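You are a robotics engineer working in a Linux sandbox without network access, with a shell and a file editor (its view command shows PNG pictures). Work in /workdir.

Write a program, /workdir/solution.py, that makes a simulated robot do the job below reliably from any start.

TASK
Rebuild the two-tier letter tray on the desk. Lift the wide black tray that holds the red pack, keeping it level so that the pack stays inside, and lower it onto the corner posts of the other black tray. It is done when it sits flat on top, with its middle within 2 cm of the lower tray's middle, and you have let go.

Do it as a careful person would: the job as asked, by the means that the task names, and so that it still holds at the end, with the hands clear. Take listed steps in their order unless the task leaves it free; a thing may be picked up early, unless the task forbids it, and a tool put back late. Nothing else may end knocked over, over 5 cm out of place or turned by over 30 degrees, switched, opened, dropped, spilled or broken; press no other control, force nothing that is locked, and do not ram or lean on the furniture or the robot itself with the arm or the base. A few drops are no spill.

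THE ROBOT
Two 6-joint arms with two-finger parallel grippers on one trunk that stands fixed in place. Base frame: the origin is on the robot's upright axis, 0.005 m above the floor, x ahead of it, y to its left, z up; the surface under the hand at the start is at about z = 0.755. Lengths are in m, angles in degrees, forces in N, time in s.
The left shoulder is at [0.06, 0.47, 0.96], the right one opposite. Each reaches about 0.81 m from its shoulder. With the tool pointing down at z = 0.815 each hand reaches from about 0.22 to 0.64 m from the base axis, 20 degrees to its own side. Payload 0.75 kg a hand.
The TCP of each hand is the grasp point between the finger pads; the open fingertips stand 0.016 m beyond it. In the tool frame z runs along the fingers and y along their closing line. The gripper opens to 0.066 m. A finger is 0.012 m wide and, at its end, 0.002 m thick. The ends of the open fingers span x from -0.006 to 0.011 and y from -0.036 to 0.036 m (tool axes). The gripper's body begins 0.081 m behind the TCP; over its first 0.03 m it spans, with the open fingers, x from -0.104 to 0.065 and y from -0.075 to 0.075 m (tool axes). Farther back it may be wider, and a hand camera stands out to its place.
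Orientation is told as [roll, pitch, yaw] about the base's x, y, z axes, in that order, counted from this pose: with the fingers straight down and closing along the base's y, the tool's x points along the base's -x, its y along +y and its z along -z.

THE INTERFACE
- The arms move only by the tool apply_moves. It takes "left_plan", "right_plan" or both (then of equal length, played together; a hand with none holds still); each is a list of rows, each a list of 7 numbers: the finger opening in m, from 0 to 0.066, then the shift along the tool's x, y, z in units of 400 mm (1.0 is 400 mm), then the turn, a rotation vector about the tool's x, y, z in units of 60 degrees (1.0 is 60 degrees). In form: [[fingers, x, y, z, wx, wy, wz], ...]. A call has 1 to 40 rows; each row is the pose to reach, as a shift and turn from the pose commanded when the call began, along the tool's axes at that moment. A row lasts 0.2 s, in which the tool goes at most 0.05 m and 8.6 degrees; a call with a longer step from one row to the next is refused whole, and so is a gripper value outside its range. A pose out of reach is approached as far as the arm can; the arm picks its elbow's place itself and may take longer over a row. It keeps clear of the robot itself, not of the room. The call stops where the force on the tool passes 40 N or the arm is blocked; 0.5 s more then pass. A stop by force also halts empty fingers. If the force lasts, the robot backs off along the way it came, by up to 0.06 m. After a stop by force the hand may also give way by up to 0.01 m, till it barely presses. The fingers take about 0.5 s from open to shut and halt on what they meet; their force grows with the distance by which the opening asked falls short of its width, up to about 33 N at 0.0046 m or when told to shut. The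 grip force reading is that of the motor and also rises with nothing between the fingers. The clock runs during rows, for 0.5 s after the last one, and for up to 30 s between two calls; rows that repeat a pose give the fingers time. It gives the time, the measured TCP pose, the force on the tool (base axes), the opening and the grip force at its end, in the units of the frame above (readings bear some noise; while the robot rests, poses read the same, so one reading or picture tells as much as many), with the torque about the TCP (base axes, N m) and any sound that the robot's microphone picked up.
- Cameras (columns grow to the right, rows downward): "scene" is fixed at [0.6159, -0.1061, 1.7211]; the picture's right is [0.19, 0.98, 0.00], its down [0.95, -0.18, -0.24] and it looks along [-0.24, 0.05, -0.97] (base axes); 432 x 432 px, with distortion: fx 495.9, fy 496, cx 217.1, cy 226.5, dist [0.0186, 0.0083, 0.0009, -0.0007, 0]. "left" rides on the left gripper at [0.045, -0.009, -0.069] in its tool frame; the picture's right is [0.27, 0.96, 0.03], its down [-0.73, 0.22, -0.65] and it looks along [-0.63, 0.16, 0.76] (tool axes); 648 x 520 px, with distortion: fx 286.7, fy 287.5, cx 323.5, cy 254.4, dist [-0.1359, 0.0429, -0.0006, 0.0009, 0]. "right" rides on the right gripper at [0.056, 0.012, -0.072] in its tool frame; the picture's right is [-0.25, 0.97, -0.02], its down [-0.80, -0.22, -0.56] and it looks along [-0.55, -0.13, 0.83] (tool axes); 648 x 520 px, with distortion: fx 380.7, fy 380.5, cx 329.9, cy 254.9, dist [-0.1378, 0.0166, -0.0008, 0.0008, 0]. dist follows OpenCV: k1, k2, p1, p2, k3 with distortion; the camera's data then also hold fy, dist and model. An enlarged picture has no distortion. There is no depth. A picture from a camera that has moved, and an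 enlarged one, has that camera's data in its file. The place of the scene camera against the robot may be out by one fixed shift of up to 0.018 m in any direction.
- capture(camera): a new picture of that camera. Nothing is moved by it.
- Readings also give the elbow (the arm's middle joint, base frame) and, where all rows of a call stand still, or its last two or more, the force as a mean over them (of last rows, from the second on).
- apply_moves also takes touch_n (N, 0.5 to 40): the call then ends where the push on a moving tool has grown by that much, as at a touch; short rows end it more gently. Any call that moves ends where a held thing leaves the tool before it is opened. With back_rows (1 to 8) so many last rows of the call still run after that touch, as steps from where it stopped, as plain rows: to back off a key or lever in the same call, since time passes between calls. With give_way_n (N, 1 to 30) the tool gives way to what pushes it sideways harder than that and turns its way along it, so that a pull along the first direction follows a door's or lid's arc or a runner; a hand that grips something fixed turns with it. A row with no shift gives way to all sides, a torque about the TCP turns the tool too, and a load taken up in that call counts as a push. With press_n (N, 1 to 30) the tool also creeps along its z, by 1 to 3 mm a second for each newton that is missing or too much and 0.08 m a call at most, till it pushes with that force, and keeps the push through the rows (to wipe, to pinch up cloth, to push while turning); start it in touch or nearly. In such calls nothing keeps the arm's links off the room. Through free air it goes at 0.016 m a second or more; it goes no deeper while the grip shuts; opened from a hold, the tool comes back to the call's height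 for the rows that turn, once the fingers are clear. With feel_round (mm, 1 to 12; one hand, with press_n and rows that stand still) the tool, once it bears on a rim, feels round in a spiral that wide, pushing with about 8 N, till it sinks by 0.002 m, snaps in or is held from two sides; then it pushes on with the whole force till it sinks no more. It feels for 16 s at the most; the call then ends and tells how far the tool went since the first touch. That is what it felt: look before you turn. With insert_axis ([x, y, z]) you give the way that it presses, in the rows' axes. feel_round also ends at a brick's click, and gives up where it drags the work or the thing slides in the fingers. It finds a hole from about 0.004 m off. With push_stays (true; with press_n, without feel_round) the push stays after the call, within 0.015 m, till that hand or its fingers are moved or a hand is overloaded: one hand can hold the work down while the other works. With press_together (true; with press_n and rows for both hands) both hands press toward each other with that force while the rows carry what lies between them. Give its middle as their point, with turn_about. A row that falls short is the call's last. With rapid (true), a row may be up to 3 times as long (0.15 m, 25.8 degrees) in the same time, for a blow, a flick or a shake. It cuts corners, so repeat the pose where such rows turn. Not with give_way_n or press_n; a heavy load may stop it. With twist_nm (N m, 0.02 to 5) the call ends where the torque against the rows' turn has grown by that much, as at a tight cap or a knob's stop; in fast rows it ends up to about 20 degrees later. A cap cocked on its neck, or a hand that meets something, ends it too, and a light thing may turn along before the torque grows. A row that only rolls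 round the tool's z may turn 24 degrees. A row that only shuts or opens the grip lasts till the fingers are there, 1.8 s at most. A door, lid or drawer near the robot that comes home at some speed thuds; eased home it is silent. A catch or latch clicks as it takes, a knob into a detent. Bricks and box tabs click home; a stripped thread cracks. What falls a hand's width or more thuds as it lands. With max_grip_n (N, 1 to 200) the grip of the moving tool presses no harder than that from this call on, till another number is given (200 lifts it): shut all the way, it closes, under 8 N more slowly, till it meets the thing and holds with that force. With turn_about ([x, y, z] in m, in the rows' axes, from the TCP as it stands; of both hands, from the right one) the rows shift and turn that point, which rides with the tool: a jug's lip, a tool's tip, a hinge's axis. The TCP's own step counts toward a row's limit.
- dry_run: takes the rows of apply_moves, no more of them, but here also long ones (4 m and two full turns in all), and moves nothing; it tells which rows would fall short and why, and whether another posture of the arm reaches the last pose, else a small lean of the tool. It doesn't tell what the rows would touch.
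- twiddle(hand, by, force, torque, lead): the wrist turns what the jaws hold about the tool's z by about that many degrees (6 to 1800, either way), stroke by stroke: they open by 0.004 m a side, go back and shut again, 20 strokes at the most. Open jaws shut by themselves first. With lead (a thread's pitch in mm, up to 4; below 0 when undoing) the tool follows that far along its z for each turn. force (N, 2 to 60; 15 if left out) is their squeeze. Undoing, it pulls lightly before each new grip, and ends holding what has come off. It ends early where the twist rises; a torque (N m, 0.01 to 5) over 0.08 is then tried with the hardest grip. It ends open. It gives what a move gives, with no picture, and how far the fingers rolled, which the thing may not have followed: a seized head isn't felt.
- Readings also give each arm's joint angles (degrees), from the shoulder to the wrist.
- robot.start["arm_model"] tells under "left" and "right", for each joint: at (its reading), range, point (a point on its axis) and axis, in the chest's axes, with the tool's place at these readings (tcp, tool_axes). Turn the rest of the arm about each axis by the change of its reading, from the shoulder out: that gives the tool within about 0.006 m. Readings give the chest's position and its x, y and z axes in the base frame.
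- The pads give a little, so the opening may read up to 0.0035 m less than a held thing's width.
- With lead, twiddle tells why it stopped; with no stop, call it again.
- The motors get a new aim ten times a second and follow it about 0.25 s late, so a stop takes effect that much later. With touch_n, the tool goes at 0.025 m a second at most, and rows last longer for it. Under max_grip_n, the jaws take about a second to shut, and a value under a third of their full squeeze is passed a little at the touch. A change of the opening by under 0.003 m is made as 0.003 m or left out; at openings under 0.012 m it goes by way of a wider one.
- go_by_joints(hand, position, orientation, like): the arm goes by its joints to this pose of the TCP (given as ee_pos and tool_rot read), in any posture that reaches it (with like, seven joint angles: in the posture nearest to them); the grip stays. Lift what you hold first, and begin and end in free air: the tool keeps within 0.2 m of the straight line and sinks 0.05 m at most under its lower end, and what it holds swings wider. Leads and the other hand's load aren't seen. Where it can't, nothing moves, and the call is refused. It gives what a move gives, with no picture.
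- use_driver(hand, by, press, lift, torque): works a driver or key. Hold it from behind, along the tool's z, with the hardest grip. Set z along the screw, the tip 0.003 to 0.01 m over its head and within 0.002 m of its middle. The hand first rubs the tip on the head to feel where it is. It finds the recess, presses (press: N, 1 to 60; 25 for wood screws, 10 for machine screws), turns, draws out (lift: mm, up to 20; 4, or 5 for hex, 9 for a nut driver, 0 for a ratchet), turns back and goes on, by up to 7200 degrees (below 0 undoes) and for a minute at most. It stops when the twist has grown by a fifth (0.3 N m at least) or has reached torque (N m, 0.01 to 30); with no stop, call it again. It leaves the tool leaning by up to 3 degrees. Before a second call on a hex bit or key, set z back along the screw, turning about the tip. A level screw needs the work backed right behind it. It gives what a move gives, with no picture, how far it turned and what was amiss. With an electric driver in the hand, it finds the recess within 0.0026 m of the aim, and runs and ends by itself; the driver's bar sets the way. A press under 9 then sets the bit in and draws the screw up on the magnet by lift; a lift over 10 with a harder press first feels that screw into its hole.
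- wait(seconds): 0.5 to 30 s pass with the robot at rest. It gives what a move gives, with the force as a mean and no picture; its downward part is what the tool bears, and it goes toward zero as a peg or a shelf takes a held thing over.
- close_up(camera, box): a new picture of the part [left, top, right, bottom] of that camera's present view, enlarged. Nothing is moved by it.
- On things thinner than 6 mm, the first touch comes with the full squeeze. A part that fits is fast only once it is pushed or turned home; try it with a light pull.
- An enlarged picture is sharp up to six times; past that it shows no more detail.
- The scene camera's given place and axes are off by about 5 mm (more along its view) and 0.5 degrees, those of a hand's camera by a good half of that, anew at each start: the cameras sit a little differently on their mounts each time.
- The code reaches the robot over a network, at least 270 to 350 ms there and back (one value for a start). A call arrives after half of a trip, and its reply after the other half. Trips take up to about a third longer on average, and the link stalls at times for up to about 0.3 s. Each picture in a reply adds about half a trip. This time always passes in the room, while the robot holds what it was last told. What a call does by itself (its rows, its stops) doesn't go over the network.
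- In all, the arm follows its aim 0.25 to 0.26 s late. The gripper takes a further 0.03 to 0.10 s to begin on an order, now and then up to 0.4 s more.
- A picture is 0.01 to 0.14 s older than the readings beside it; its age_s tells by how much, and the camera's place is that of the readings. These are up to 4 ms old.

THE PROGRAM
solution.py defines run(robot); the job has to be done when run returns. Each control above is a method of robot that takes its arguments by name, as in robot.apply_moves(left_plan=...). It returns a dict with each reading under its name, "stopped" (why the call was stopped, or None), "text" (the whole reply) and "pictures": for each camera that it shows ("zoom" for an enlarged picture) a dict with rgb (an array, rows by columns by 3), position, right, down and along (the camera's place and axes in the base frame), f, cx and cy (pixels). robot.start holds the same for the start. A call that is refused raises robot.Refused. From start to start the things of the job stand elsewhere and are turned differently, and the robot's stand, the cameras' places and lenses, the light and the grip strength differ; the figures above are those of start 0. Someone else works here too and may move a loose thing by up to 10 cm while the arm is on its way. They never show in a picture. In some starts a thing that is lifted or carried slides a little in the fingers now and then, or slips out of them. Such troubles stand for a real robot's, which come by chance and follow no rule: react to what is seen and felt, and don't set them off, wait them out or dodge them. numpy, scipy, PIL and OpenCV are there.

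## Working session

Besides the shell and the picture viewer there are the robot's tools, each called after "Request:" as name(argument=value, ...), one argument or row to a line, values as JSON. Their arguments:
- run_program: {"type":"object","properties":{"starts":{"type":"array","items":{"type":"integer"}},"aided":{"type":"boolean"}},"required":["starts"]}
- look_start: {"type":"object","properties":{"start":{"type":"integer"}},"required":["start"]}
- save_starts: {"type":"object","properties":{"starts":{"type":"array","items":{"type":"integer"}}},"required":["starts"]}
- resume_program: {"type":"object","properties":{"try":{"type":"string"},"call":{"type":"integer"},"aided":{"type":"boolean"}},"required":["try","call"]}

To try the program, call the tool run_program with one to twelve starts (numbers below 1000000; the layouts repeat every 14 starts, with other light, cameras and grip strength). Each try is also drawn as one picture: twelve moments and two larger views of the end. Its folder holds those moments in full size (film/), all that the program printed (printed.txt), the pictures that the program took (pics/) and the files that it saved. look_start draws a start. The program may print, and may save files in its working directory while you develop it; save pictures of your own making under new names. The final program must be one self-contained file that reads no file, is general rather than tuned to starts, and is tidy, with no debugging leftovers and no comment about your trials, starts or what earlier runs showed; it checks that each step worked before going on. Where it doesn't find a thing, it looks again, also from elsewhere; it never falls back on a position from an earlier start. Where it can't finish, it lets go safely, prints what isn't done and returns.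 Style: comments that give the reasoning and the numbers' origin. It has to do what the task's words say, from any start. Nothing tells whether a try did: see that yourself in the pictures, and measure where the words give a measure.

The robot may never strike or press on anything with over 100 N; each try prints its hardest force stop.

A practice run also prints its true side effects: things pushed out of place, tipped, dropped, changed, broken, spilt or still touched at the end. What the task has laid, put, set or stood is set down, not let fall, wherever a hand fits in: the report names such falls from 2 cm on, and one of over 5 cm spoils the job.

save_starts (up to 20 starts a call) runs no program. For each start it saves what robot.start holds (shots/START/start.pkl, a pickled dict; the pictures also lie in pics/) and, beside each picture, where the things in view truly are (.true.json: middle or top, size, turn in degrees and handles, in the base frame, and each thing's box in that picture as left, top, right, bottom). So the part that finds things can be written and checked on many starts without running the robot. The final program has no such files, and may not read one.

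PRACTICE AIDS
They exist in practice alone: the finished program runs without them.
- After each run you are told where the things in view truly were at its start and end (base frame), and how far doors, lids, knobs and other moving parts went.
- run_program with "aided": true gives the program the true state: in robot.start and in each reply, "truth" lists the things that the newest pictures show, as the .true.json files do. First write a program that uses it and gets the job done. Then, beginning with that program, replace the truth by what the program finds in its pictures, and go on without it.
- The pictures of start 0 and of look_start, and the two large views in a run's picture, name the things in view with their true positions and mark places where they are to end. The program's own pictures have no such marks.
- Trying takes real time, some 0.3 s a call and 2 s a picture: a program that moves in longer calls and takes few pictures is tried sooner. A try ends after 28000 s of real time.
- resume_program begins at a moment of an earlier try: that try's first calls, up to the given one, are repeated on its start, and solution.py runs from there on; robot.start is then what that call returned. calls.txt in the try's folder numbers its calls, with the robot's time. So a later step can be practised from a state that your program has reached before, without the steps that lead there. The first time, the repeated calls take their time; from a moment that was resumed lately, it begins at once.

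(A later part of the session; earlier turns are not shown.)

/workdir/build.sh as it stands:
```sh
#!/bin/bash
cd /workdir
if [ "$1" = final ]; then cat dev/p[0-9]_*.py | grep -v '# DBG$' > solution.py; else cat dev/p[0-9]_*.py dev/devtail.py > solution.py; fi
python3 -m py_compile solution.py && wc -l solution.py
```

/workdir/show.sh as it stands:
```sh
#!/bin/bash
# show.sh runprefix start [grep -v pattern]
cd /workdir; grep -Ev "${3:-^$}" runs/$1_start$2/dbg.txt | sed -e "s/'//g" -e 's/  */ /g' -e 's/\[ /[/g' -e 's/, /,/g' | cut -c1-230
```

Request:
run_program(
  starts=[300,301,302,303,304,305,306,307,308,309,310,311],
)

```text
start 300: the program ran to its end; ended at 136 s after 114 calls; force stops 0; side effects: none; picture: runs/020_start300/film.png
truly, at the start (base frame, m): upper letter tray middle [0.507, -0.317, 0.784], turned -4.0 degrees; lower letter tray middle [0.51, 0.048, 0.783], turned 85.0 degrees; memory stick pack middle [0.475, -0.295, 0.766], turned 6.0 degrees; order form middle [0.51, 0.048, 0.757], its own corners [[0.628, 0.186, 0.757], [0.419, 0.205, 0.757], [0.392, -0.09, 0.757], [0.601, -0.11, 0.757]], 100% lying open; HDMI cable box middle [0.691, 0.056, 0.892], turned 84.0 degrees
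truly, at the end (base frame, m): upper letter tray middle [0.51, 0.048, 0.843], turned 85.0 degrees; lower letter tray middle [0.51, 0.048, 0.783], turned 85.0 degrees; computer mouse middle [0.374, -0.748, 0.772], turned -40.0 degrees
Done: the trays are stacked, the pack inside.

start 301: the program ran to its end; ended at 187 s after 144 calls; force stops 0; side effects: none; picture: runs/020_start301/film.png
truly, at the start (base frame, m): upper letter tray middle [0.484, -0.175, 0.788], turned 4.0 degrees; lower letter tray middle [0.466, 0.132, 0.788], turned -5.0 degrees; memory stick pack middle [0.449, -0.157, 0.771], turned 14.0 degrees; order form middle [0.466, 0.132, 0.762], its own corners [[0.604, 0.013, 0.761], [0.623, 0.223, 0.762], [0.328, 0.25, 0.762], [0.309, 0.041, 0.761]], 100% lying open; HDMI cable box middle [0.745, 0.189, 0.886], turned 99.0 degrees; prepaid card middle [0.694, 0.032, 0.759], turned 90.0 degrees
truly, at the end (base frame, m): upper letter tray middle [0.468, 0.131, 0.848], turned -5.0 degrees; lower letter tray middle [0.466, 0.132, 0.788], turned -5.0 degrees; computer mouse middle [0.458, -0.648, 0.777], turned -96.0 degrees; memory stick pack middle [0.436, 0.154, 0.831], turned 5.0 degrees
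Done: the trays are stacked, the pack inside.

start 302: the program ran to its end; ended at 133 s after 108 calls; force stops 0; side effects: none; picture: runs/020_start302/film.png
truly, at the start (base frame, m): upper letter tray middle [0.47, -0.223, 0.782], turned 4.0 degrees; lower letter tray middle [0.425, 0.095, 0.782], turned -81.0 degrees; order form middle [0.425, 0.095, 0.755], its own corners [[0.346, -0.069, 0.755], [0.553, -0.034, 0.756], [0.504, 0.259, 0.756], [0.297, 0.224, 0.755]], 100% lying open; memory stick pack middle [0.434, -0.206, 0.764], turned 14.0 degrees; HDMI cable box middle [0.674, 0.164, 0.879], turned 89.0 degrees; HDMI cable box middle [0.702, 0.164, 0.879], turned 89.0 degrees; HDMI cable box middle [0.729, 0.163, 0.879], turned 89.0 degrees; cable display middle [0.738, 0.161, 0.908], turned 89.0 degrees
truly, at the end (base frame, m): upper letter tray middle [0.426, 0.096, 0.842], turned -81.0 degrees; lower letter tray middle [0.425, 0.095, 0.782], turned -81.0 degrees; computer mouse middle [0.416, -0.738, 0.771], turned -92.0 degrees; memory stick pack middle [0.44, 0.132, 0.824], turned -71.0 degrees
Done: the trays are stacked, the pack inside.

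start 303: the program ran to its end; ended at 180 s after 135 calls; force stops 0; side effects: none; picture: runs/020_start303/film.png
truly, at the start (base frame, m): upper letter tray middle [0.505, -0.25, 0.781], turned 2.0 degrees; lower letter tray middle [0.467, 0.058, 0.78], turned 91.0 degrees; order form middle [0.467, 0.058, 0.754], its own corners [[0.57, 0.208, 0.754], [0.36, 0.205, 0.754], [0.365, -0.092, 0.754], [0.575, -0.088, 0.754]], 100% lying open; memory stick pack middle [0.471, -0.23, 0.763], turned 12.0 degrees; HDMI cable box middle [0.758, 0.097, 0.886], turned 80.0 degrees
truly, at the end (base frame, m): upper letter tray middle [0.467, 0.058, 0.84], turned 91.0 degrees; lower letter tray middle [0.467, 0.058, 0.78], turned 91.0 degrees
Backing off: the right arm was stopped: stopped in row 6 (right hand): the held thing left the tool; the commanded pose is now the measured one.
Done: the trays are stacked, the pack inside.

start 304: the program ran to its end; ended at 171 s after 133 calls; force stops 0; side effects: none; picture: runs/020_start304/film.png
truly, at the start (base frame, m): upper letter tray middle [0.462, -0.177, 0.796], turned 6.0 degrees; lower letter tray middle [0.435, 0.13, 0.796], turned -2.0 degrees; memory stick pack middle [0.426, -0.161, 0.778], turned 16.0 degrees; order form middle [0.435, 0.13, 0.769], its own corners [[0.58, 0.02, 0.769], [0.587, 0.229, 0.769], [0.29, 0.239, 0.77], [0.283, 0.03, 0.769]], 100% lying open
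truly, at the end (base frame, m): upper letter tray middle [0.435, 0.13, 0.856], turned -2.0 degrees; lower letter tray middle [0.435, 0.13, 0.796], turned -2.0 degrees; memory stick pack middle [0.402, 0.151, 0.838], turned 8.0 degrees
Done: the trays are stacked, the pack inside.

start 305: the program ran to its end; ended at 171 s after 124 calls; force stops 0; side effects: none; picture: runs/020_start305/film.png
truly, at the start (base frame, m): upper letter tray middle [0.508, -0.051, 0.79], turned -1.0 degrees; lower letter tray middle [0.529, 0.26, 0.79], turned -5.0 degrees; memory stick pack middle [0.474, -0.03, 0.772], turned 9.0 degrees; order form middle [0.529, 0.259, 0.763], its own corners [[0.667, 0.141, 0.763], [0.687, 0.35, 0.763], [0.391, 0.378, 0.763], [0.371, 0.169, 0.763]], 100% lying open
truly, at the end (base frame, m): upper letter tray middle [0.53, 0.258, 0.85], turned -6.0 degrees; lower letter tray middle [0.529, 0.26, 0.79], turned -5.0 degrees; computer mouse middle [0.478, -0.516, 0.778], turned -57.0 degrees; memory stick pack middle [0.495, 0.249, 0.832], turned 5.0 degrees
Backing off: the left arm was stopped: stopped in row 9 (left hand): the held thing left the tool; the commanded pose is now the measured one.
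Done: the trays are stacked, the pack inside.

start 306: the program ran to its end; ended at 174 s after 128 calls; force stops 0; side effects: none; picture: runs/020_start306/film.png
truly, at the start (base frame, m): upper letter tray middle [0.444, -0.212, 0.784], turned -4.0 degrees; lower letter tray middle [0.491, 0.113, 0.784], turned -4.0 degrees; order form middle [0.491, 0.113, 0.758], its own corners [[0.632, -0.002, 0.757], [0.647, 0.207, 0.758], [0.351, 0.229, 0.758], [0.335, 0.019, 0.757]], 100% lying open; memory stick pack middle [0.411, -0.19, 0.767], turned 6.0 degrees; HDMI cable box middle [0.722, 0.043, 0.877], turned 77.0 degrees; HDMI cable box middle [0.749, 0.037, 0.877], turned 77.0 degrees; prepaid card middle [0.682, -0.096, 0.755], turned 94.0 degrees
truly, at the end (base frame, m): upper letter tray middle [0.494, 0.114, 0.844], turned -4.0 degrees; lower letter tray middle [0.491, 0.113, 0.784], turned -4.0 degrees; computer mouse middle [0.317, -0.809, 0.773], turned -39.0 degrees
Done: the trays are stacked, the pack inside.

start 307: the program ran to its end; ended at 148 s after 110 calls; force stops 0; side effects: none; picture: runs/020_start307/film.png
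truly, at the start (base frame, m): upper letter tray middle [0.471, -0.369, 0.783], turned -7.0 degrees; lower letter tray middle [0.467, -0.029, 0.782], turned -90.0 degrees; memory stick pack middle [0.44, -0.345, 0.765], turned 3.0 degrees; order form middle [0.467, -0.029, 0.756], its own corners [[0.362, -0.177, 0.756], [0.572, -0.178, 0.756], [0.573, 0.119, 0.756], [0.363, 0.12, 0.756]], 100% lying open; HDMI cable box middle [0.689, -0.016, 0.883], turned 83.0 degrees; HDMI cable box middle [0.718, -0.02, 0.883], turned 83.0 degrees; payment leaflet middle [0.661, -0.471, 0.753], its own corners [[0.815, -0.568, 0.753], [0.804, -0.358, 0.753], [0.507, -0.374, 0.753], [0.518, -0.584, 0.753]], 100% lying open; cable display middle [0.757, -0.028, 0.915], turned 83.0 degrees; prepaid card middle [0.643, -0.18, 0.753], turned 99.0 degrees; HDMI cable box middle [0.748, -0.024, 0.883], turned 83.0 degrees; HDMI cable box middle [0.778, -0.028, 0.883], turned 83.0 degrees
truly, at the end (base frame, m): upper letter tray middle [0.467, -0.029, 0.842], turned -90.0 degrees; lower letter tray middle [0.467, -0.029, 0.782], turned -90.0 degrees
Done: the trays are stacked, the pack inside.

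start 308: the program ran to its end; ended at 138 s after 107 calls; force stops 0; side effects: none; picture: runs/020_start308/film.png
truly, at the start (base frame, m): upper letter tray middle [0.536, -0.27, 0.785], turned 3.0 degrees; lower letter tray middle [0.454, 0.06, 0.785], turned -84.0 degrees; order form middle [0.454, 0.06, 0.758], its own corners [[0.364, -0.098, 0.758], [0.573, -0.077, 0.759], [0.543, 0.219, 0.759], [0.334, 0.197, 0.758]], 100% lying open; memory stick pack middle [0.501, -0.252, 0.768], turned 13.0 degrees; HDMI cable box middle [0.721, 0.075, 0.895], turned 100.0 degrees; HDMI cable box middle [0.751, 0.081, 0.895], turned 100.0 degrees; cable display middle [0.792, 0.086, 0.914], turned 100.0 degrees; HDMI cable box middle [0.782, 0.086, 0.895], turned 100.0 degrees
truly, at the end (base frame, m): upper letter tray middle [0.454, 0.06, 0.845], turned -84.0 degrees; lower letter tray middle [0.454, 0.06, 0.785], turned -84.0 degrees
Done: the trays are stacked, the pack inside.

start 309: the program ran to its end; ended at 185 s after 145 calls; force stops 0; side effects: none; picture: runs/020_start309/film.png
truly, at the start (base frame, m): upper letter tray middle [0.57, -0.324, 0.786], turned 2.0 degrees; lower letter tray middle [0.478, -0.032, 0.786], turned -177.0 degrees; order form middle [0.478, -0.032, 0.759], its own corners [[0.324, 0.065, 0.759], [0.335, -0.145, 0.759], [0.632, -0.13, 0.759], [0.621, 0.08, 0.759]], 100% lying open; memory stick pack middle [0.535, -0.306, 0.768], turned 12.0 degrees; HDMI cable box middle [0.784, 0.084, 0.887], turned 73.0 degrees
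truly, at the end (base frame, m): upper letter tray middle [0.48, -0.033, 0.846], turned -177.0 degrees; lower letter tray middle [0.478, -0.032, 0.786], turned -177.0 degrees
Done: the trays are stacked, the pack inside.

start 310: the program ran to its end; ended at 138 s after 105 calls; force stops 0; side effects: none; picture: runs/020_start310/film.png
truly, at the start (base frame, m): upper letter tray middle [0.551, -0.334, 0.795], turned 5.0 degrees; lower letter tray middle [0.461, 0.027, 0.795], turned -82.0 degrees; memory stick pack middle [0.515, -0.317, 0.778], turned 15.0 degrees; order form middle [0.461, 0.027, 0.768], its own corners [[0.378, -0.134, 0.768], [0.586, -0.105, 0.769], [0.544, 0.189, 0.769], [0.336, 0.16, 0.768]], 100% lying open; HDMI cable box middle [0.677, 0.13, 0.9], turned 88.0 degrees
truly, at the end (base frame, m): upper letter tray middle [0.462, 0.027, 0.855], turned -82.0 degrees; lower letter tray middle [0.461, 0.027, 0.795], turned -82.0 degrees; computer mouse middle [0.443, -0.721, 0.784], turned -77.0 degrees
Done: the trays are stacked, the pack inside.

start 311: the program ran to its end; ended at 164 s after 125 calls; force stops 0; side effects: none; picture: runs/020_start311/film.png
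truly, at the start (base frame, m): upper letter tray middle [0.451, -0.064, 0.795], turned -1.0 degrees; lower letter tray middle [0.523, 0.195, 0.795], turned -3.0 degrees; memory stick pack middle [0.417, -0.043, 0.777], turned 9.0 degrees; order form middle [0.523, 0.195, 0.768], its own corners [[0.665, 0.082, 0.768], [0.677, 0.291, 0.769], [0.381, 0.309, 0.769], [0.368, 0.1, 0.768]], 100% lying open; HDMI cable box middle [0.775, 0.155, 0.898], turned 103.0 degrees; HDMI cable box middle [0.803, 0.161, 0.898], turned 103.0 degrees; HDMI cable box middle [0.831, 0.167, 0.898], turned 103.0 degrees; cable display middle [0.84, 0.167, 0.915], turned 103.0 degrees
truly, at the end (base frame, m): upper letter tray middle [0.524, 0.195, 0.855], turned -3.0 degrees; lower letter tray middle [0.523, 0.195, 0.795], turned -3.0 degrees; computer mouse middle [0.401, -0.604, 0.784], turned -63.0 degrees; memory stick pack middle [0.491, 0.217, 0.837], turned 7.0 degrees
Done: the trays are stacked, the pack inside.
```

```bash
cd /workdir && ls runs/020_start300 runs/020_start300/film | head -30; cat > dev/ends.py <<'E'
import cv2,glob,sys,numpy as np
ims=[]
for d in sorted(glob.glob('/workdir/runs/%s_*'%sys.argv[1])):
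    f=sorted(glob.glob(d+'/pics/*.png'))[-1]
    im=cv2.imread(f); im=(255*(im/255.)**0.7).astype(np.uint8); im=cv2.resize(im,(330,330),interpolation=cv2.INTER_AREA)
    cv2.putText(im,d.split('start')[-1],(5,22),0,.7,(0,0,255),2); ims.append(im)
while len(ims)%4: ims.append(ims[0]*0)
cv2.imwrite('/workdir/v/ends.png',np.vstack([np.hstack(ims[i:i+4]) for i in range(0,len(ims),4)]))
E
python3 dev/ends.py 020
```

```text
runs/020_start300:
calls.txt
film
film.png
pics
printed.txt
solution.py

runs/020_start300/film:
00_0s.png
01_7s.png
02_13s.png
03_28s.png
04_40s.png
05_53s.png
06_74s.png
07_87s.png
08_100s.png
09_112s.png
10_124s.png
11_136s.png
```

View /workdir/v/ends.png

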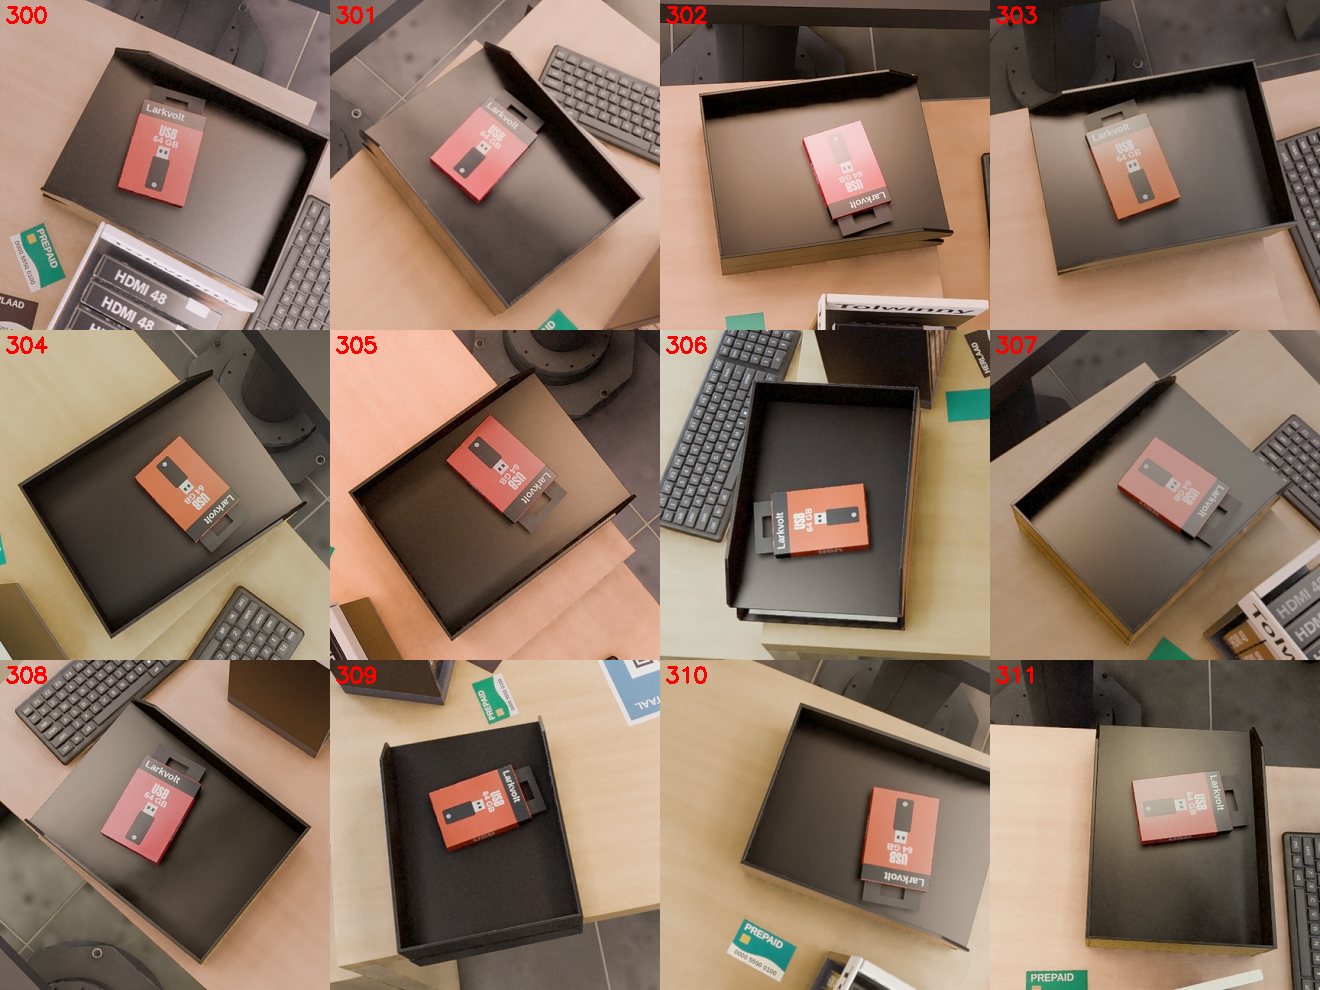

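Request:
run_program(
  starts=[312,313,5003,17771,48210,90417,123456,250019,377777,500502,731113,999983],
)

```text
start 312: the program ran to its end; ended at 115 s after 96 calls; force stops 0; side effects: none; picture: runs/021_start312/film.png
truly, at the start (base frame, m): upper letter tray middle [0.403, -0.318, 0.787], turned -6.0 degrees; lower letter tray middle [0.477, -0.034, 0.787], turned -19.0 degrees; order form middle [0.477, -0.034, 0.761], its own corners [[0.583, -0.181, 0.76], [0.651, 0.017, 0.761], [0.37, 0.113, 0.761], [0.302, -0.086, 0.76]], 100% lying open; memory stick pack middle [0.371, -0.295, 0.77], turned 4.0 degrees; HDMI cable box middle [0.739, -0.065, 0.879], turned 87.0 degrees; prepaid card middle [0.696, -0.206, 0.758], turned -4.0 degrees; payment leaflet middle [0.72, -0.504, 0.758], its own corners [[0.875, -0.599, 0.757], [0.861, -0.389, 0.757], [0.565, -0.41, 0.758], [0.579, -0.619, 0.758]], 100% lying open; HDMI cable box middle [0.77, -0.066, 0.879], turned 87.0 degrees
truly, at the end (base frame, m): upper letter tray middle [0.478, -0.033, 0.847], turned -19.0 degrees; lower letter tray middle [0.477, -0.034, 0.787], turned -19.0 degrees
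Done: the trays are stacked, the pack inside.

start 313: the program ran to its end; ended at 231 s after 191 calls; force stops 0; side effects: none; picture: runs/021_start313/film.png
truly, at the start (base frame, m): upper letter tray middle [0.475, -0.246, 0.797], turned 1.0 degrees; lower letter tray middle [0.454, 0.09, 0.797], turned -179.0 degrees; memory stick pack middle [0.441, -0.227, 0.78], turned 11.0 degrees; order form middle [0.454, 0.09, 0.771], its own corners [[0.304, 0.193, 0.77], [0.307, -0.017, 0.771], [0.604, -0.012, 0.771], [0.601, 0.198, 0.77]], 100% lying open
truly, at the end (base frame, m): upper letter tray middle [0.456, 0.088, 0.857], turned -179.0 degrees; lower letter tray middle [0.454, 0.09, 0.797], turned -179.0 degrees; computer mouse middle [0.433, -0.748, 0.787], turned -69.0 degrees
Done: the trays are stacked, the pack inside.

start 5003: the program ran to its end; ended at 238 s after 182 calls; force stops 0; side effects: none; picture: runs/021_start5003/film.png
truly, at the start (base frame, m): upper letter tray middle [0.475, -0.246, 0.797], turned 1.0 degrees; lower letter tray middle [0.454, 0.09, 0.797], turned -179.0 degrees; order form middle [0.454, 0.09, 0.771], its own corners [[0.304, 0.193, 0.77], [0.307, -0.017, 0.771], [0.604, -0.012, 0.771], [0.601, 0.198, 0.77]], 100% lying open; memory stick pack middle [0.441, -0.227, 0.78], turned 11.0 degrees; HDMI cable box middle [0.737, 0.068, 0.898], turned 91.0 degrees; HDMI cable box middle [0.765, 0.068, 0.898], turned 91.0 degrees; cable display middle [0.803, 0.066, 0.919], turned 91.0 degrees
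truly, at the end (base frame, m): upper letter tray middle [0.455, 0.09, 0.857], turned -179.0 degrees; lower letter tray middle [0.454, 0.09, 0.797], turned -179.0 degrees; computer mouse middle [0.433, -0.748, 0.787], turned -69.0 degrees
Done: the trays are stacked, the pack inside.

start 17771: the program ran to its end; ended at 211 s after 164 calls; force stops 0; side effects: none; picture: runs/021_start17771/film.png
truly, at the start (base frame, m): upper letter tray middle [0.475, -0.246, 0.797], turned 1.0 degrees; lower letter tray middle [0.454, 0.09, 0.797], turned -179.0 degrees; memory stick pack middle [0.441, -0.227, 0.78], turned 11.0 degrees; order form middle [0.454, 0.09, 0.771], its own corners [[0.304, 0.193, 0.77], [0.307, -0.017, 0.771], [0.604, -0.012, 0.771], [0.601, 0.198, 0.77]], 100% lying open; HDMI cable box middle [0.737, 0.068, 0.898], turned 91.0 degrees; prepaid card middle [0.732, -0.076, 0.768], turned 87.0 degrees; HDMI cable box middle [0.765, 0.068, 0.898], turned 91.0 degrees
truly, at the end (base frame, m): upper letter tray middle [0.454, 0.09, 0.857], turned -179.0 degrees; lower letter tray middle [0.454, 0.09, 0.797], turned -179.0 degrees; computer mouse middle [0.433, -0.748, 0.787], turned -69.0 degrees
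Done: the trays are stacked, the pack inside.

start 48210: the program ran to its end; ended at 133 s after 116 calls; force stops 0; side effects: none; picture: runs/021_start48210/film.png
truly, at the start (base frame, m): upper letter tray middle [0.47, -0.223, 0.782], turned 4.0 degrees; lower letter tray middle [0.425, 0.095, 0.782], turned -81.0 degrees; memory stick pack middle [0.434, -0.206, 0.764], turned 14.0 degrees; order form middle [0.425, 0.095, 0.755], its own corners [[0.346, -0.069, 0.755], [0.553, -0.034, 0.756], [0.504, 0.259, 0.756], [0.297, 0.224, 0.755]], 100% lying open; payment leaflet middle [0.748, -0.288, 0.752], its own corners [[0.918, -0.353, 0.752], [0.866, -0.15, 0.752], [0.578, -0.224, 0.752], [0.63, -0.427, 0.752]], 100% lying open
truly, at the end (base frame, m): upper letter tray middle [0.427, 0.096, 0.842], turned -81.0 degrees; lower letter tray middle [0.425, 0.095, 0.782], turned -81.0 degrees; computer mouse middle [0.416, -0.738, 0.771], turned -92.0 degrees; memory stick pack middle [0.44, 0.132, 0.824], turned -71.0 degrees
Done: the trays are stacked, the pack inside.

start 90417: the program ran to its end; ended at 855 s after 596 calls; force stops 0; side effects: none; picture: runs/021_start90417/film.png
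truly, at the start (base frame, m): upper letter tray middle [0.475, -0.246, 0.797], turned 1.0 degrees; lower letter tray middle [0.454, 0.09, 0.797], turned -179.0 degrees; order form middle [0.454, 0.09, 0.771], its own corners [[0.304, 0.193, 0.77], [0.307, -0.017, 0.771], [0.604, -0.012, 0.771], [0.601, 0.198, 0.77]], 100% lying open; memory stick pack middle [0.441, -0.227, 0.78], turned 11.0 degrees; HDMI cable box middle [0.737, 0.068, 0.898], turned 91.0 degrees; HDMI cable box middle [0.765, 0.068, 0.898], turned 91.0 degrees
truly, at the end (base frame, m): upper letter tray middle [0.453, 0.088, 0.857], turned -179.0 degrees; lower letter tray middle [0.454, 0.09, 0.797], turned -179.0 degrees; computer mouse middle [0.433, -0.748, 0.787], turned -69.0 degrees
Backing off: the tray with the red pack is not to be seen.
Backing off: the tray with the red pack is not to be seen.
Backing off: the tray with the red pack is not to be seen.
Backing off: the tray with the red pack is not to be seen.
Backing off: the tray with the red pack is not to be seen.
Backing off: the tray with the red pack is not to be seen.
Backing off: the tray with the red pack is not to be seen.
Backing off: the tray with the red pack is not to be seen.
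Backing off: the tray with the red pack is not to be seen.
Backing off: the tray with the red pack is not to be seen.
Not done: the trays are not seen stacked: the tray with the red pack is not to be seen.

start 123456: the program ran to its end; ended at 129 s after 99 calls; force stops 0; side effects: none; picture: runs/021_start123456/film.png
truly, at the start (base frame, m): upper letter tray middle [0.403, -0.318, 0.787], turned -6.0 degrees; lower letter tray middle [0.477, -0.034, 0.787], turned -19.0 degrees; order form middle [0.477, -0.034, 0.761], its own corners [[0.583, -0.181, 0.76], [0.651, 0.017, 0.761], [0.37, 0.113, 0.761], [0.302, -0.086, 0.76]], 100% lying open; memory stick pack middle [0.371, -0.295, 0.77], turned 4.0 degrees; HDMI cable box middle [0.739, -0.065, 0.879], turned 87.0 degrees; HDMI cable box middle [0.77, -0.066, 0.879], turned 87.0 degrees; prepaid card middle [0.696, -0.206, 0.758], turned -4.0 degrees
truly, at the end (base frame, m): upper letter tray middle [0.478, -0.034, 0.847], turned -19.0 degrees; lower letter tray middle [0.477, -0.034, 0.787], turned -19.0 degrees; computer mouse middle [0.326, -0.877, 0.777], turned -102.0 degrees
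Done: the trays are stacked, the pack inside.

start 250019: the program ran to its end; ended at 163 s after 134 calls; force stops 0; side effects: none; picture: runs/021_start250019/film.png
truly, at the start (base frame, m): upper letter tray middle [0.484, -0.175, 0.788], turned 4.0 degrees; lower letter tray middle [0.466, 0.132, 0.788], turned -5.0 degrees; memory stick pack middle [0.449, -0.157, 0.771], turned 14.0 degrees; order form middle [0.466, 0.132, 0.762], its own corners [[0.604, 0.013, 0.761], [0.623, 0.223, 0.762], [0.328, 0.25, 0.762], [0.309, 0.041, 0.761]], 100% lying open; HDMI cable box middle [0.745, 0.189, 0.886], turned 99.0 degrees; prepaid card middle [0.694, 0.032, 0.759], turned 90.0 degrees
truly, at the end (base frame, m): upper letter tray middle [0.465, 0.132, 0.848], turned -5.0 degrees; lower letter tray middle [0.466, 0.132, 0.788], turned -5.0 degrees; computer mouse middle [0.458, -0.648, 0.777], turned -96.0 degrees; memory stick pack middle [0.434, 0.155, 0.831], turned 5.0 degrees
Done: the trays are stacked, the pack inside.

start 377777: the program ran to its end; ended at 171 s after 128 calls; force stops 0; side effects: none; picture: runs/021_start377777/film.png
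truly, at the start (base frame, m): upper letter tray middle [0.57, -0.324, 0.786], turned 2.0 degrees; lower letter tray middle [0.478, -0.032, 0.786], turned -177.0 degrees; order form middle [0.478, -0.032, 0.759], its own corners [[0.324, 0.065, 0.759], [0.335, -0.145, 0.759], [0.632, -0.13, 0.759], [0.621, 0.08, 0.759]], 100% lying open; memory stick pack middle [0.535, -0.306, 0.768], turned 12.0 degrees; prepaid card middle [0.733, -0.074, 0.756], turned 15.0 degrees; HDMI cable box middle [0.784, 0.084, 0.887], turned 73.0 degrees
truly, at the end (base frame, m): upper letter tray middle [0.479, -0.033, 0.846], turned -177.0 degrees; lower letter tray middle [0.478, -0.032, 0.786], turned -177.0 degrees; computer mouse middle [0.476, -0.768, 0.774], turned -89.0 degrees
Done: the trays are stacked, the pack inside.

start 500502: the program ran to its end; ended at 145 s after 107 calls; force stops 0; side effects: none; picture: runs/021_start500502/film.png
truly, at the start (base frame, m): upper letter tray middle [0.551, -0.334, 0.795], turned 5.0 degrees; lower letter tray middle [0.461, 0.027, 0.795], turned -82.0 degrees; memory stick pack middle [0.515, -0.317, 0.778], turned 15.0 degrees; order form middle [0.461, 0.027, 0.768], its own corners [[0.378, -0.134, 0.768], [0.586, -0.105, 0.769], [0.544, 0.189, 0.769], [0.336, 0.16, 0.768]], 100% lying open; HDMI cable box middle [0.677, 0.13, 0.9], turned 88.0 degrees
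truly, at the end (base frame, m): upper letter tray middle [0.462, 0.028, 0.855], turned -82.0 degrees; lower letter tray middle [0.461, 0.027, 0.795], turned -82.0 degrees; computer mouse middle [0.443, -0.721, 0.784], turned -77.0 degrees
Done: the trays are stacked, the pack inside.

start 731113: the program ran to its end; ended at 314 s after 250 calls; force stops 1, the hardest at 40 N; side effects: none; picture: runs/021_start731113/film.png
truly, at the start (base frame, m): upper letter tray middle [0.475, -0.246, 0.797], turned 1.0 degrees; lower letter tray middle [0.454, 0.09, 0.797], turned -179.0 degrees; order form middle [0.454, 0.09, 0.771], its own corners [[0.304, 0.193, 0.77], [0.307, -0.017, 0.771], [0.604, -0.012, 0.771], [0.601, 0.198, 0.77]], 100% lying open; memory stick pack middle [0.441, -0.227, 0.78], turned 11.0 degrees; HDMI cable box middle [0.737, 0.068, 0.898], turned 91.0 degrees; HDMI cable box middle [0.765, 0.068, 0.898], turned 91.0 degrees
truly, at the end (base frame, m): upper letter tray middle [0.452, 0.088, 0.857], turned -178.0 degrees; lower letter tray middle [0.455, 0.09, 0.797], turned -179.0 degrees; computer mouse middle [0.433, -0.748, 0.787], turned -69.0 degrees
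Backing off: the left arm was stopped: stopped in row 1 (left hand): the force on the tool passed its limit at 40 N (the readings are from after the stop); the commanded pose is now the measured one.
Done: the trays are stacked, the pack inside.

start 999983: the program ran to its end; ended at 256 s after 179 calls; force stops 0; side effects: none; picture: runs/021_start999983/film.png
truly, at the start (base frame, m): upper letter tray middle [0.475, -0.246, 0.797], turned 1.0 degrees; lower letter tray middle [0.454, 0.09, 0.797], turned -179.0 degrees; memory stick pack middle [0.441, -0.227, 0.78], turned 11.0 degrees; order form middle [0.454, 0.09, 0.771], its own corners [[0.304, 0.193, 0.77], [0.307, -0.017, 0.771], [0.604, -0.012, 0.771], [0.601, 0.198, 0.77]], 100% lying open
truly, at the end (base frame, m): upper letter tray middle [0.455, 0.09, 0.857], turned -179.0 degrees; lower letter tray middle [0.454, 0.09, 0.797], turned -179.0 degrees; computer mouse middle [0.433, -0.748, 0.787], turned -69.0 degrees
Done: the trays are stacked, the pack inside.
```

```bash
cd /workdir && grep -n -i -B12 -A6 'stop' runs/021_start731113/calls.txt | cut -c1-200 | head -40; sed -n '150,200p' runs/021_start90417/calls.txt | cut -c1-90 | grep -v close_up; ls runs/021_start90417/pics | head -5
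```

```text
162 215.5 s apply_moves
168 221.3 s apply_moves
174 227.1 s apply_moves
180 234.2 s apply_moves
181 237.3 s apply_moves
182 244.6 s apply_moves
183 245.0 s capture
196 263.3 s capture
000_left.json
000_left.png
000_right.json
000_right.png
000_scene.json
```

View /workdir/runs/021_start90417/film.png

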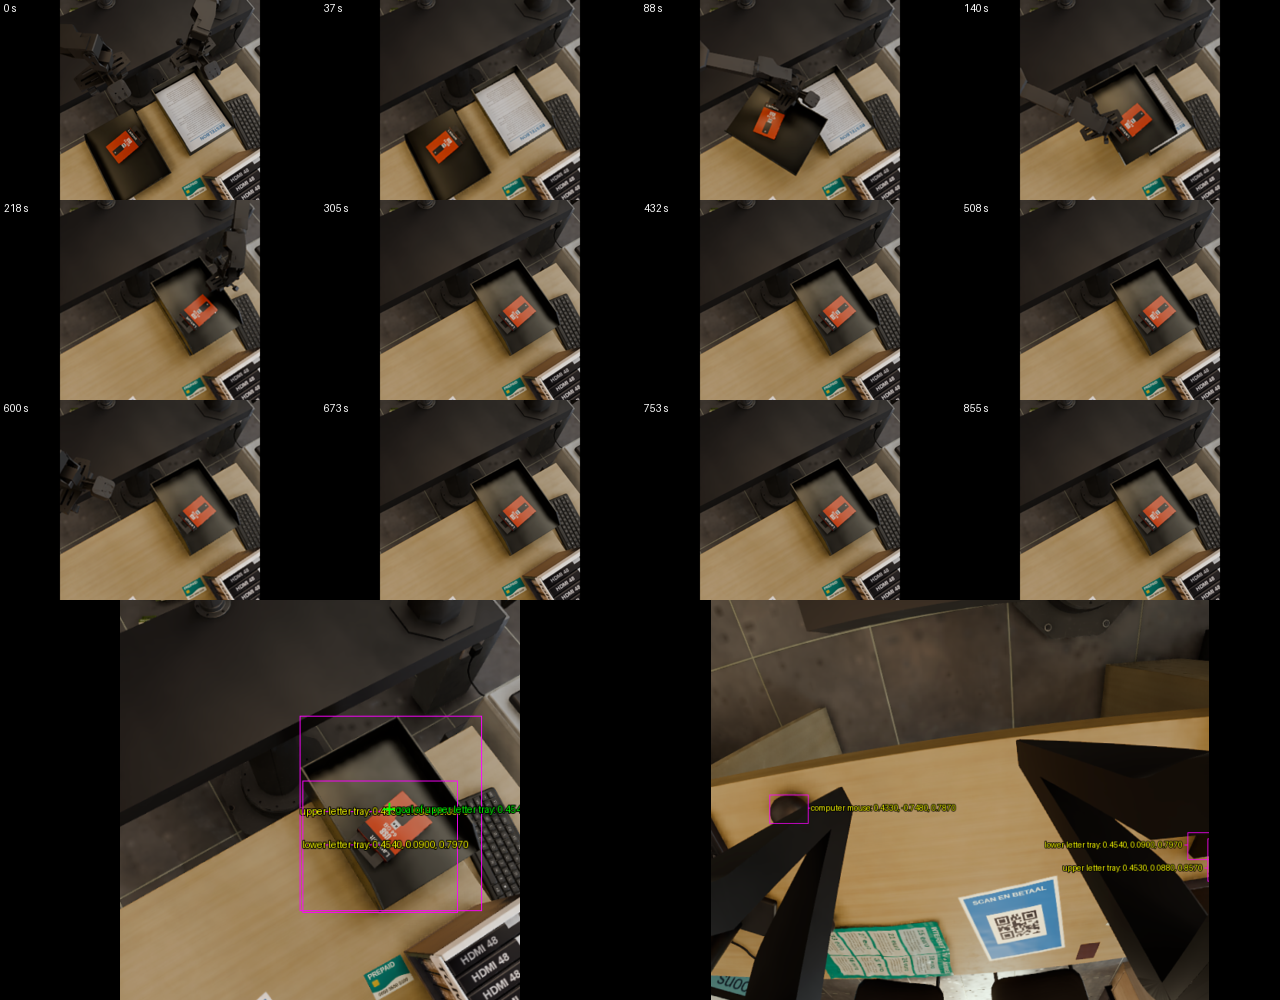

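View /workdir/runs/021_start731113/film.png

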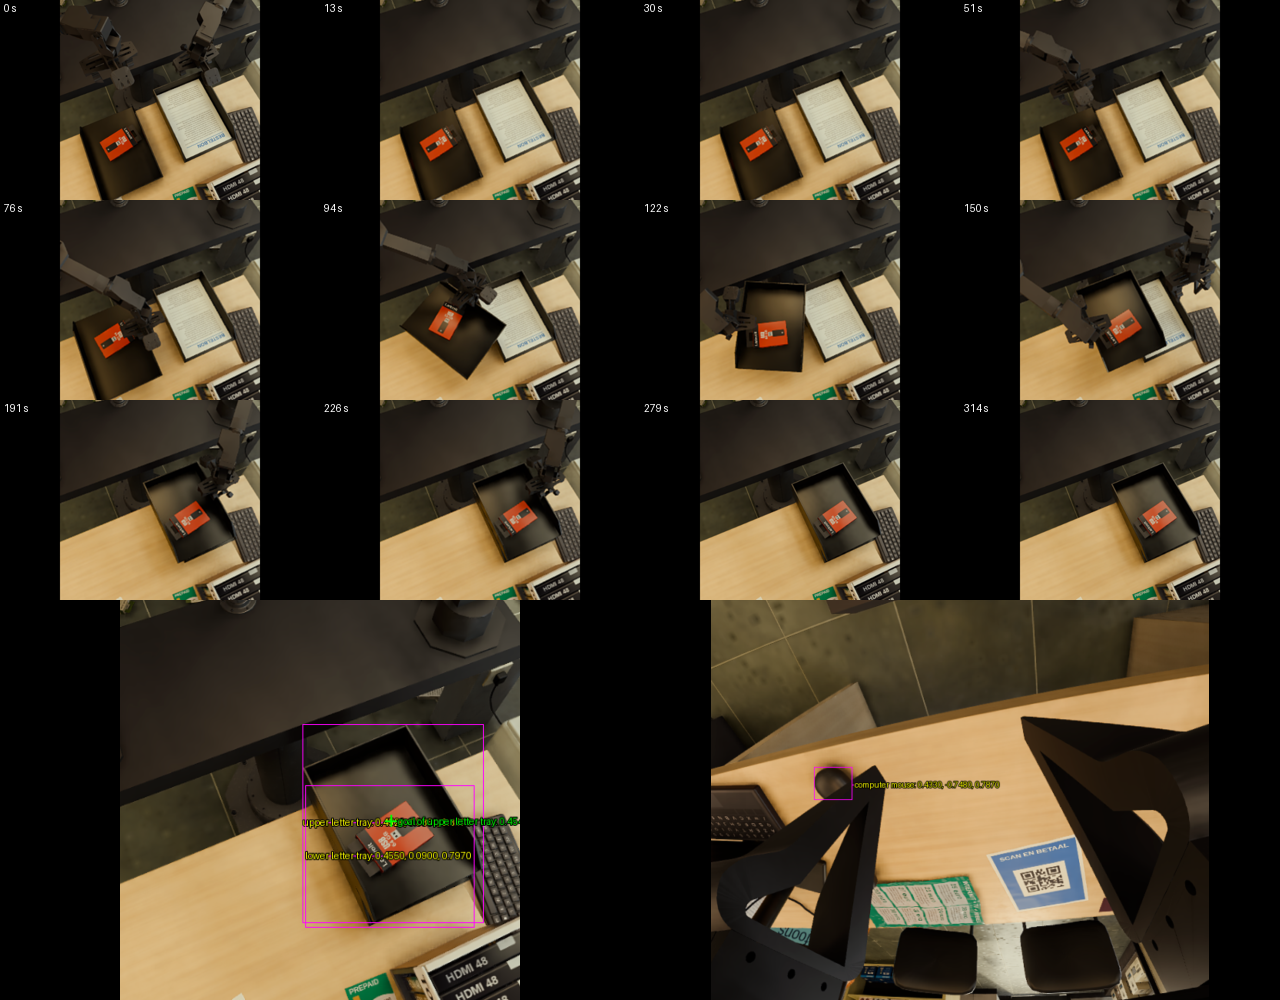

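```bash
cd /workdir && cp solution.py dev/final_candidate_1.py && ./build.sh
```

```text
1487 solution.py
```

Request:
run_program(
  starts=[731113,90417],
  aided=true,
)

```text
start 731113: the program ran to its end; ended at 441 s after 320 calls; force stops 0; side effects: none; picture: runs/022_start731113/film.png
truly, at the start (base frame, m): upper letter tray middle [0.475, -0.246, 0.797], turned 1.0 degrees; lower letter tray middle [0.454, 0.09, 0.797], turned -179.0 degrees; order form middle [0.454, 0.09, 0.771], its own corners [[0.304, 0.193, 0.77], [0.307, -0.017, 0.771], [0.604, -0.012, 0.771], [0.601, 0.198, 0.77]], 100% lying open; memory stick pack middle [0.441, -0.227, 0.78], turned 11.0 degrees; HDMI cable box middle [0.737, 0.068, 0.898], turned 91.0 degrees; HDMI cable box middle [0.765, 0.068, 0.898], turned 91.0 degrees
truly, at the end (base frame, m): upper letter tray middle [0.452, 0.09, 0.857], turned -179.0 degrees; lower letter tray middle [0.454, 0.09, 0.797], turned -179.0 degrees; computer mouse middle [0.433, -0.748, 0.787], turned -69.0 degrees
Backing off: the right arm was stopped: stopped in row 6 (right hand): the held thing left the tool; the commanded pose is now the measured one.
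Backing off: the right arm was stopped: stopped in row 7 (right hand): the held thing left the tool; the commanded pose is now the measured one.
Backing off: the right arm was stopped: stopped in row 7 (right hand): the held thing left the tool; the commanded pose is now the measured one.
Done: the trays are stacked, the pack inside.

start 90417: the program ran to its end; ended at 763 s after 543 calls; force stops 0; side effects: none; picture: runs/022_start90417/film.png
truly, at the start (base frame, m): upper letter tray middle [0.475, -0.246, 0.797], turned 1.0 degrees; lower letter tray middle [0.454, 0.09, 0.797], turned -179.0 degrees; order form middle [0.454, 0.09, 0.771], its own corners [[0.304, 0.193, 0.77], [0.307, -0.017, 0.771], [0.604, -0.012, 0.771], [0.601, 0.198, 0.77]], 100% lying open; memory stick pack middle [0.441, -0.227, 0.78], turned 11.0 degrees; HDMI cable box middle [0.737, 0.068, 0.898], turned 91.0 degrees; HDMI cable box middle [0.765, 0.068, 0.898], turned 91.0 degrees
truly, at the end (base frame, m): upper letter tray middle [0.454, 0.089, 0.857], turned -179.0 degrees; lower letter tray middle [0.454, 0.09, 0.797], turned -179.0 degrees; computer mouse middle [0.433, -0.748, 0.787], turned -69.0 degrees
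Backing off: the tray with the red pack is not to be seen.
Backing off: the tray with the red pack is not to be seen.
Backing off: the tray with the red pack is not to be seen.
Backing off: the tray with the red pack is not to be seen.
Backing off: the tray with the red pack is not to be seen.
Backing off: the tray with the red pack is not to be seen.
Backing off: the tray with the red pack is not to be seen.
Backing off: the tray with the red pack is not to be seen.
Done: the trays are stacked, the pack inside.
```

```bash
cd /workdir && ./show.sh 022 90417 | head -8; ./show.sh 022 90417 ' stayed ' | awk '$1>=100 && $1<=235' | cut -c1-170
```

```text
4 7s rough [<s1.00 d1.5 q1.66 e108>,<s0.69 d2.1 q1.21 e60>] @(472 -249 801 0.7 0.6) | {u: (475,-246,797,1,0),l: (454,90,797,-179,0)}
8 7s fine [<s0.95 d0.4 q1.57 e220>,<s0.68 d0.5 q1.04 e90>] @(472 -249 801 0.7 0.7)
11 7s rough [<s0.58 d1.1 q1.04 e42>,<s0.93 d0.9 q1.33 e79>] @(452 88 800 -179.4 0.5)
15 7s fine [<s0.59 d0.5 q0.98 e79>,<s0.79 d0.3 q1.30 e173>] @(452 88 800 -179.3 0.5)
16 7s rough [<s0.68 d1.2 q1.01 e38>,<s0.58 d1.2 q0.80 e12>] @(407 87 801 0.5 0.5)
20 7s fine [<s0.55 d0.6 q0.84 e41>,<s0.44 d0.5 q0.73 e9>] @(406 87 800 0.7 0.6)
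21 7s rough [<s0.50 d1.3 q0.72 e2>,<s0.77 d1.0 q0.93 e26>] @(576 88 805 -179.5 0.8)
23 7s rough [<s0.63 d1.1 q1.06 e44>,<s0.95 d0.9 q1.34 e80>] @(452 88 800 -179.4 0.5)
102 129s track [0.6 0.4 -0.5 -0.0 -0.3 -0.2] <s1.00 d1.7 q1.54 e79> @(429 -60 887 -179.4 0.6) | {u: (432,-59,884,-179,0)}
105 133s track [1.1 0.5 -0.7 -0.3 -0.3 -0.3] <s0.98 d1.6 q1.55 e80> @(435 -23 886 -179.6 0.7) | {u: (438,-21,884,-179,0)}
107 133s track [-0.0 -0.0 -0.0 -0.0 -0.0 0.0] <s0.98 d1.6 q1.56 e81> @(435 -23 886 -179.6 0.7)
111 133s exact [0.3 0.6 -1.2 0.4 0.1 -0.1] <s0.91 d0.4 q1.27 e130> @(436 -23 885 -179.7 0.3)
114 144s track [-0.4 -0.6 0.5 -0.5 -0.1 0.1] <s1.00 d1.6 q1.54 e77> @(435 -23 885 -179.6 0.8) | {u: (438,-21,883,-179,1)}
118 144s exact [-0.0 0.1 -0.2 -0.1 0.1 0.0] <s0.89 d0.4 q1.28 e128> @(436 -22 885 -179.6 0.4)
118 144s sight left [0.3 -3.3 -6.3 2.1 -4.1 -1.6] <s0.96 d1.1 q1.45 e73>
121 152s track [-0.4 -0.7 0.7 -0.6 -0.3 0.1] <s0.98 d1.6 q1.50 e66> @(435 -23 885 -179.5 1.0)
125 152s exact [-0.0 -0.1 -0.2 -0.1 -0.0 0.0] <s0.90 d0.4 q1.30 e124> @(436 -22 884 -179.6 0.5)
126 158s at wall [0.9 -1.1 1.2 0.1 -0.1 0.1]
133 175s track [1.9 -1.9 0.4 -1.0 -0.4 1.4] <s1.00 d1.9 q1.48 e78> @(435 -23 880 -178.7 0.8) | {u: (438,-21,878,-178,1)}
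137 175s exact [2.3 -1.7 0.1 -0.6 -0.1 1.5] <s0.92 d0.4 q1.39 e169> @(435 -23 880 -178.6 0.4)
139 180s track [-1.2 -0.5 0.1 -0.2 -0.3 -0.1] <s1.00 d2.1 q1.50 e78> @(434 -21 881 -178.5 0.3) | {u: (436,-19,879,-178,1)}
141 183s track [0.7 0.5 -0.3 0.0 -0.1 0.2] <s0.97 d1.7 q1.41 e72> @(441 14 884 -179.0 0.3) | {u: (444,15,882,-179,0)}
144 187s track [1.5 -3.7 1.5 -2.3 2.4 0.7] <s0.92 d1.2 q1.28 e75> @(454 84 891 -178.8 3.4) | {u: (454,87,888,-179,1)}
148 187s exact [1.6 -1.0 1.5 -0.3 -0.3 0.4] <s0.74 d0.3 q1.14 e137> @(452 85 891 -179.0 0.6)
150 187s rough [<s0.56 d1.7 q0.70 e-0>,<s0.85 d6.2 q0.93 e9>] @(469 80 800 0.7 0.5) | {u: (454,87,888,-179,0)}
151 187s rough [<s0.70 d1.8 q0.86 e7>,<s0.67 d1.9 q0.65 e-2>] @(330 173 799 179.9 0.5)
151 187s sticks out? None
152 187s track [-0.2 -2.6 -0.3 -1.9 2.8 0.3] <s0.93 d1.2 q1.29 e75> @(454 84 890 -178.8 3.4)
156 187s exact [-0.0 0.1 -0.4 -0.1 -0.0 -0.0] <s0.79 d0.3 q1.15 e139> @(452 86 890 -179.1 0.7)
158 201s track [-0.1 -0.3 -0.9 0.1 -0.3 0.0] <s0.89 d1.2 q1.29 e75> @(453 88 879 -179.4 1.4) | {u: (456,90,877,-179,1)}
158 201s slip? [0.1 -3.7 -3.6 -2.6 -0.4 0.0] <s0.97 d1.2 q1.38 e87> @(453 86 876 -179.4 3.5)
162 201s exact [0.2 -0.4 -0.0 0.1 -0.1 0.1] <s0.65 d0.3 q1.18 e149> @(454 88 880 -179.4 1.2)
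162 201s height 14.0 along [-2.0 -2.3] across [0.2 0.6] above [18.7 17.5 22.4 21.1]
164 210s track [0.5 0.2 -1.2 0.1 -0.2 0.0] <s0.92 d1.3 q1.28 e74> @(454 89 868 -179.0 1.2) | {u: (456,90,866,-179,1)}
168 210s exact [0.6 0.3 -0.7 0.3 -0.1 0.0] <s0.71 d0.3 q1.18 e147> @(454 89 869 -179.0 1.0)
168 210s height 6.0 along [-2.8 -1.7] across [0.5 -1.0] above [7.1 7.1 10.1 10.0]
170 216s track [-0.5 0.1 -0.5 -0.0 -0.1 -0.1] <s0.86 d1.4 q1.38 e69> @(452 87 860 -179.4 0.7) | {u: (454,89,858,-179,0)}
170 216s slip? [-0.5 0.1 -0.6 -0.0 -0.0 -0.1] <s0.88 d1.4 q1.37 e68> @(452 87 860 -179.4 0.7)
174 216s exact [-0.4 0.0 -0.1 0.4 0.4 -0.0] <s0.79 d0.3 q1.26 e156> @(452 87 861 -179.4 0.2)
174 216s height -2.0 along [-0.1 -0.4] across [0.9 1.2] above [0.5 1.7 -1.0 0.3]
180 233s rough [<s0.93 d1.3 q1.45 e86>,<s0.70 d1.4 q0.94 e34>] @(452 87 859 -179.4 0.6) | {u: (454,89,857,-179,0)}
184 233s fine [<s0.77 d0.3 q1.13 e114>,<s0.61 d0.4 q0.89 e52>] @(452 87 860 -179.4 0.6)
185 233s rough [<s0.71 d1.4 q1.07 e51>,<s0.73 d1.3 q1.03 e46>] @(452 76 891 -179.3 6.6)
189 233s fine [<s0.79 d0.3 q1.14 e142>,<s0.65 d0.3 q0.89 e60>] @(452 87 860 -179.4 0.6)
190 233s rough [<s0.75 d2.2 q1.01 e38>,<s0.66 d2.8 q0.92 e26>] @(451 102 830 -179.9 22.3)
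194 233s fine [<s0.63 d0.5 q0.90 e55>,<s0.64 d0.7 q0.88 e52>] @(452 102 823 -179.4 25.4)
196 233s rough [<s0.90 d1.2 q1.18 e58>,<s0.69 d1.5 q0.75 e7>] @(452 87 859 -179.4 0.5)
200 233s fine [<s0.62 d0.3 q1.18 e127>,<s0.68 d0.4 q0.72 e7>] @(452 87 860 -179.4 0.5)
201 233s rough [<s0.59 d1.8 q0.64 e-8>,<s0.57 d1.7 q0.70 e-0>] @(575 105 812 -179.3 0.2)
202 233s rough [<s0.54 d2.2 q0.67 e-3>,<s0.63 d1.9 q0.65 e-5>] @(611 132 793 90.6 1.1)
204 233s rough [<s0.92 d1.2 q1.26 e67>,<s0.73 d1.5 q0.79 e12>] @(452 87 859 -179.4 0.5)
208 233s fine [<s0.66 d0.3 q1.18 e127>,<s0.64 d0.7 q0.68 e-6>] @(452 87 860 -179.4 0.5)
209 233s rough [<s0.71 d1.6 q0.86 e23>,<s0.64 d1.9 q0.81 e12>] @(439 102 825 -179.5 0.4)
219 289s rough [<s0.47 d2.5 q0.71 e1>,<s0.62 d2.4 q0.71 e1>] @(494 129 806 90.6 1.0)
219 289s TROUBLE the tray with the red pack is not to be seen
224 298s rough [<s0.93 d1.3 q1.44 e84>,<s0.68 d1.5 q0.92 e31>] @(452 87 859 -179.4 0.6)
228 298s fine [<s0.76 d0.3 q1.14 e116>,<s0.69 d0.4 q0.94 e63>] @(452 87 860 -179.4 0.6)
229 298s rough [<s0.86 d1.5 q1.31 e67>,<s0.75 d1.2 q1.03 e46>] @(452 87 860 -179.4 0.6)
233 298s fine [<s0.83 d0.3 q1.18 e153>,<s0.62 d0.3 q0.87 e53>] @(452 87 861 -179.4 0.7)
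234 298s rough [<s0.73 d2.5 q0.98 e35>,<s0.76 d2.6 q0.95 e29>] @(451 102 826 -179.8 20.4)
```

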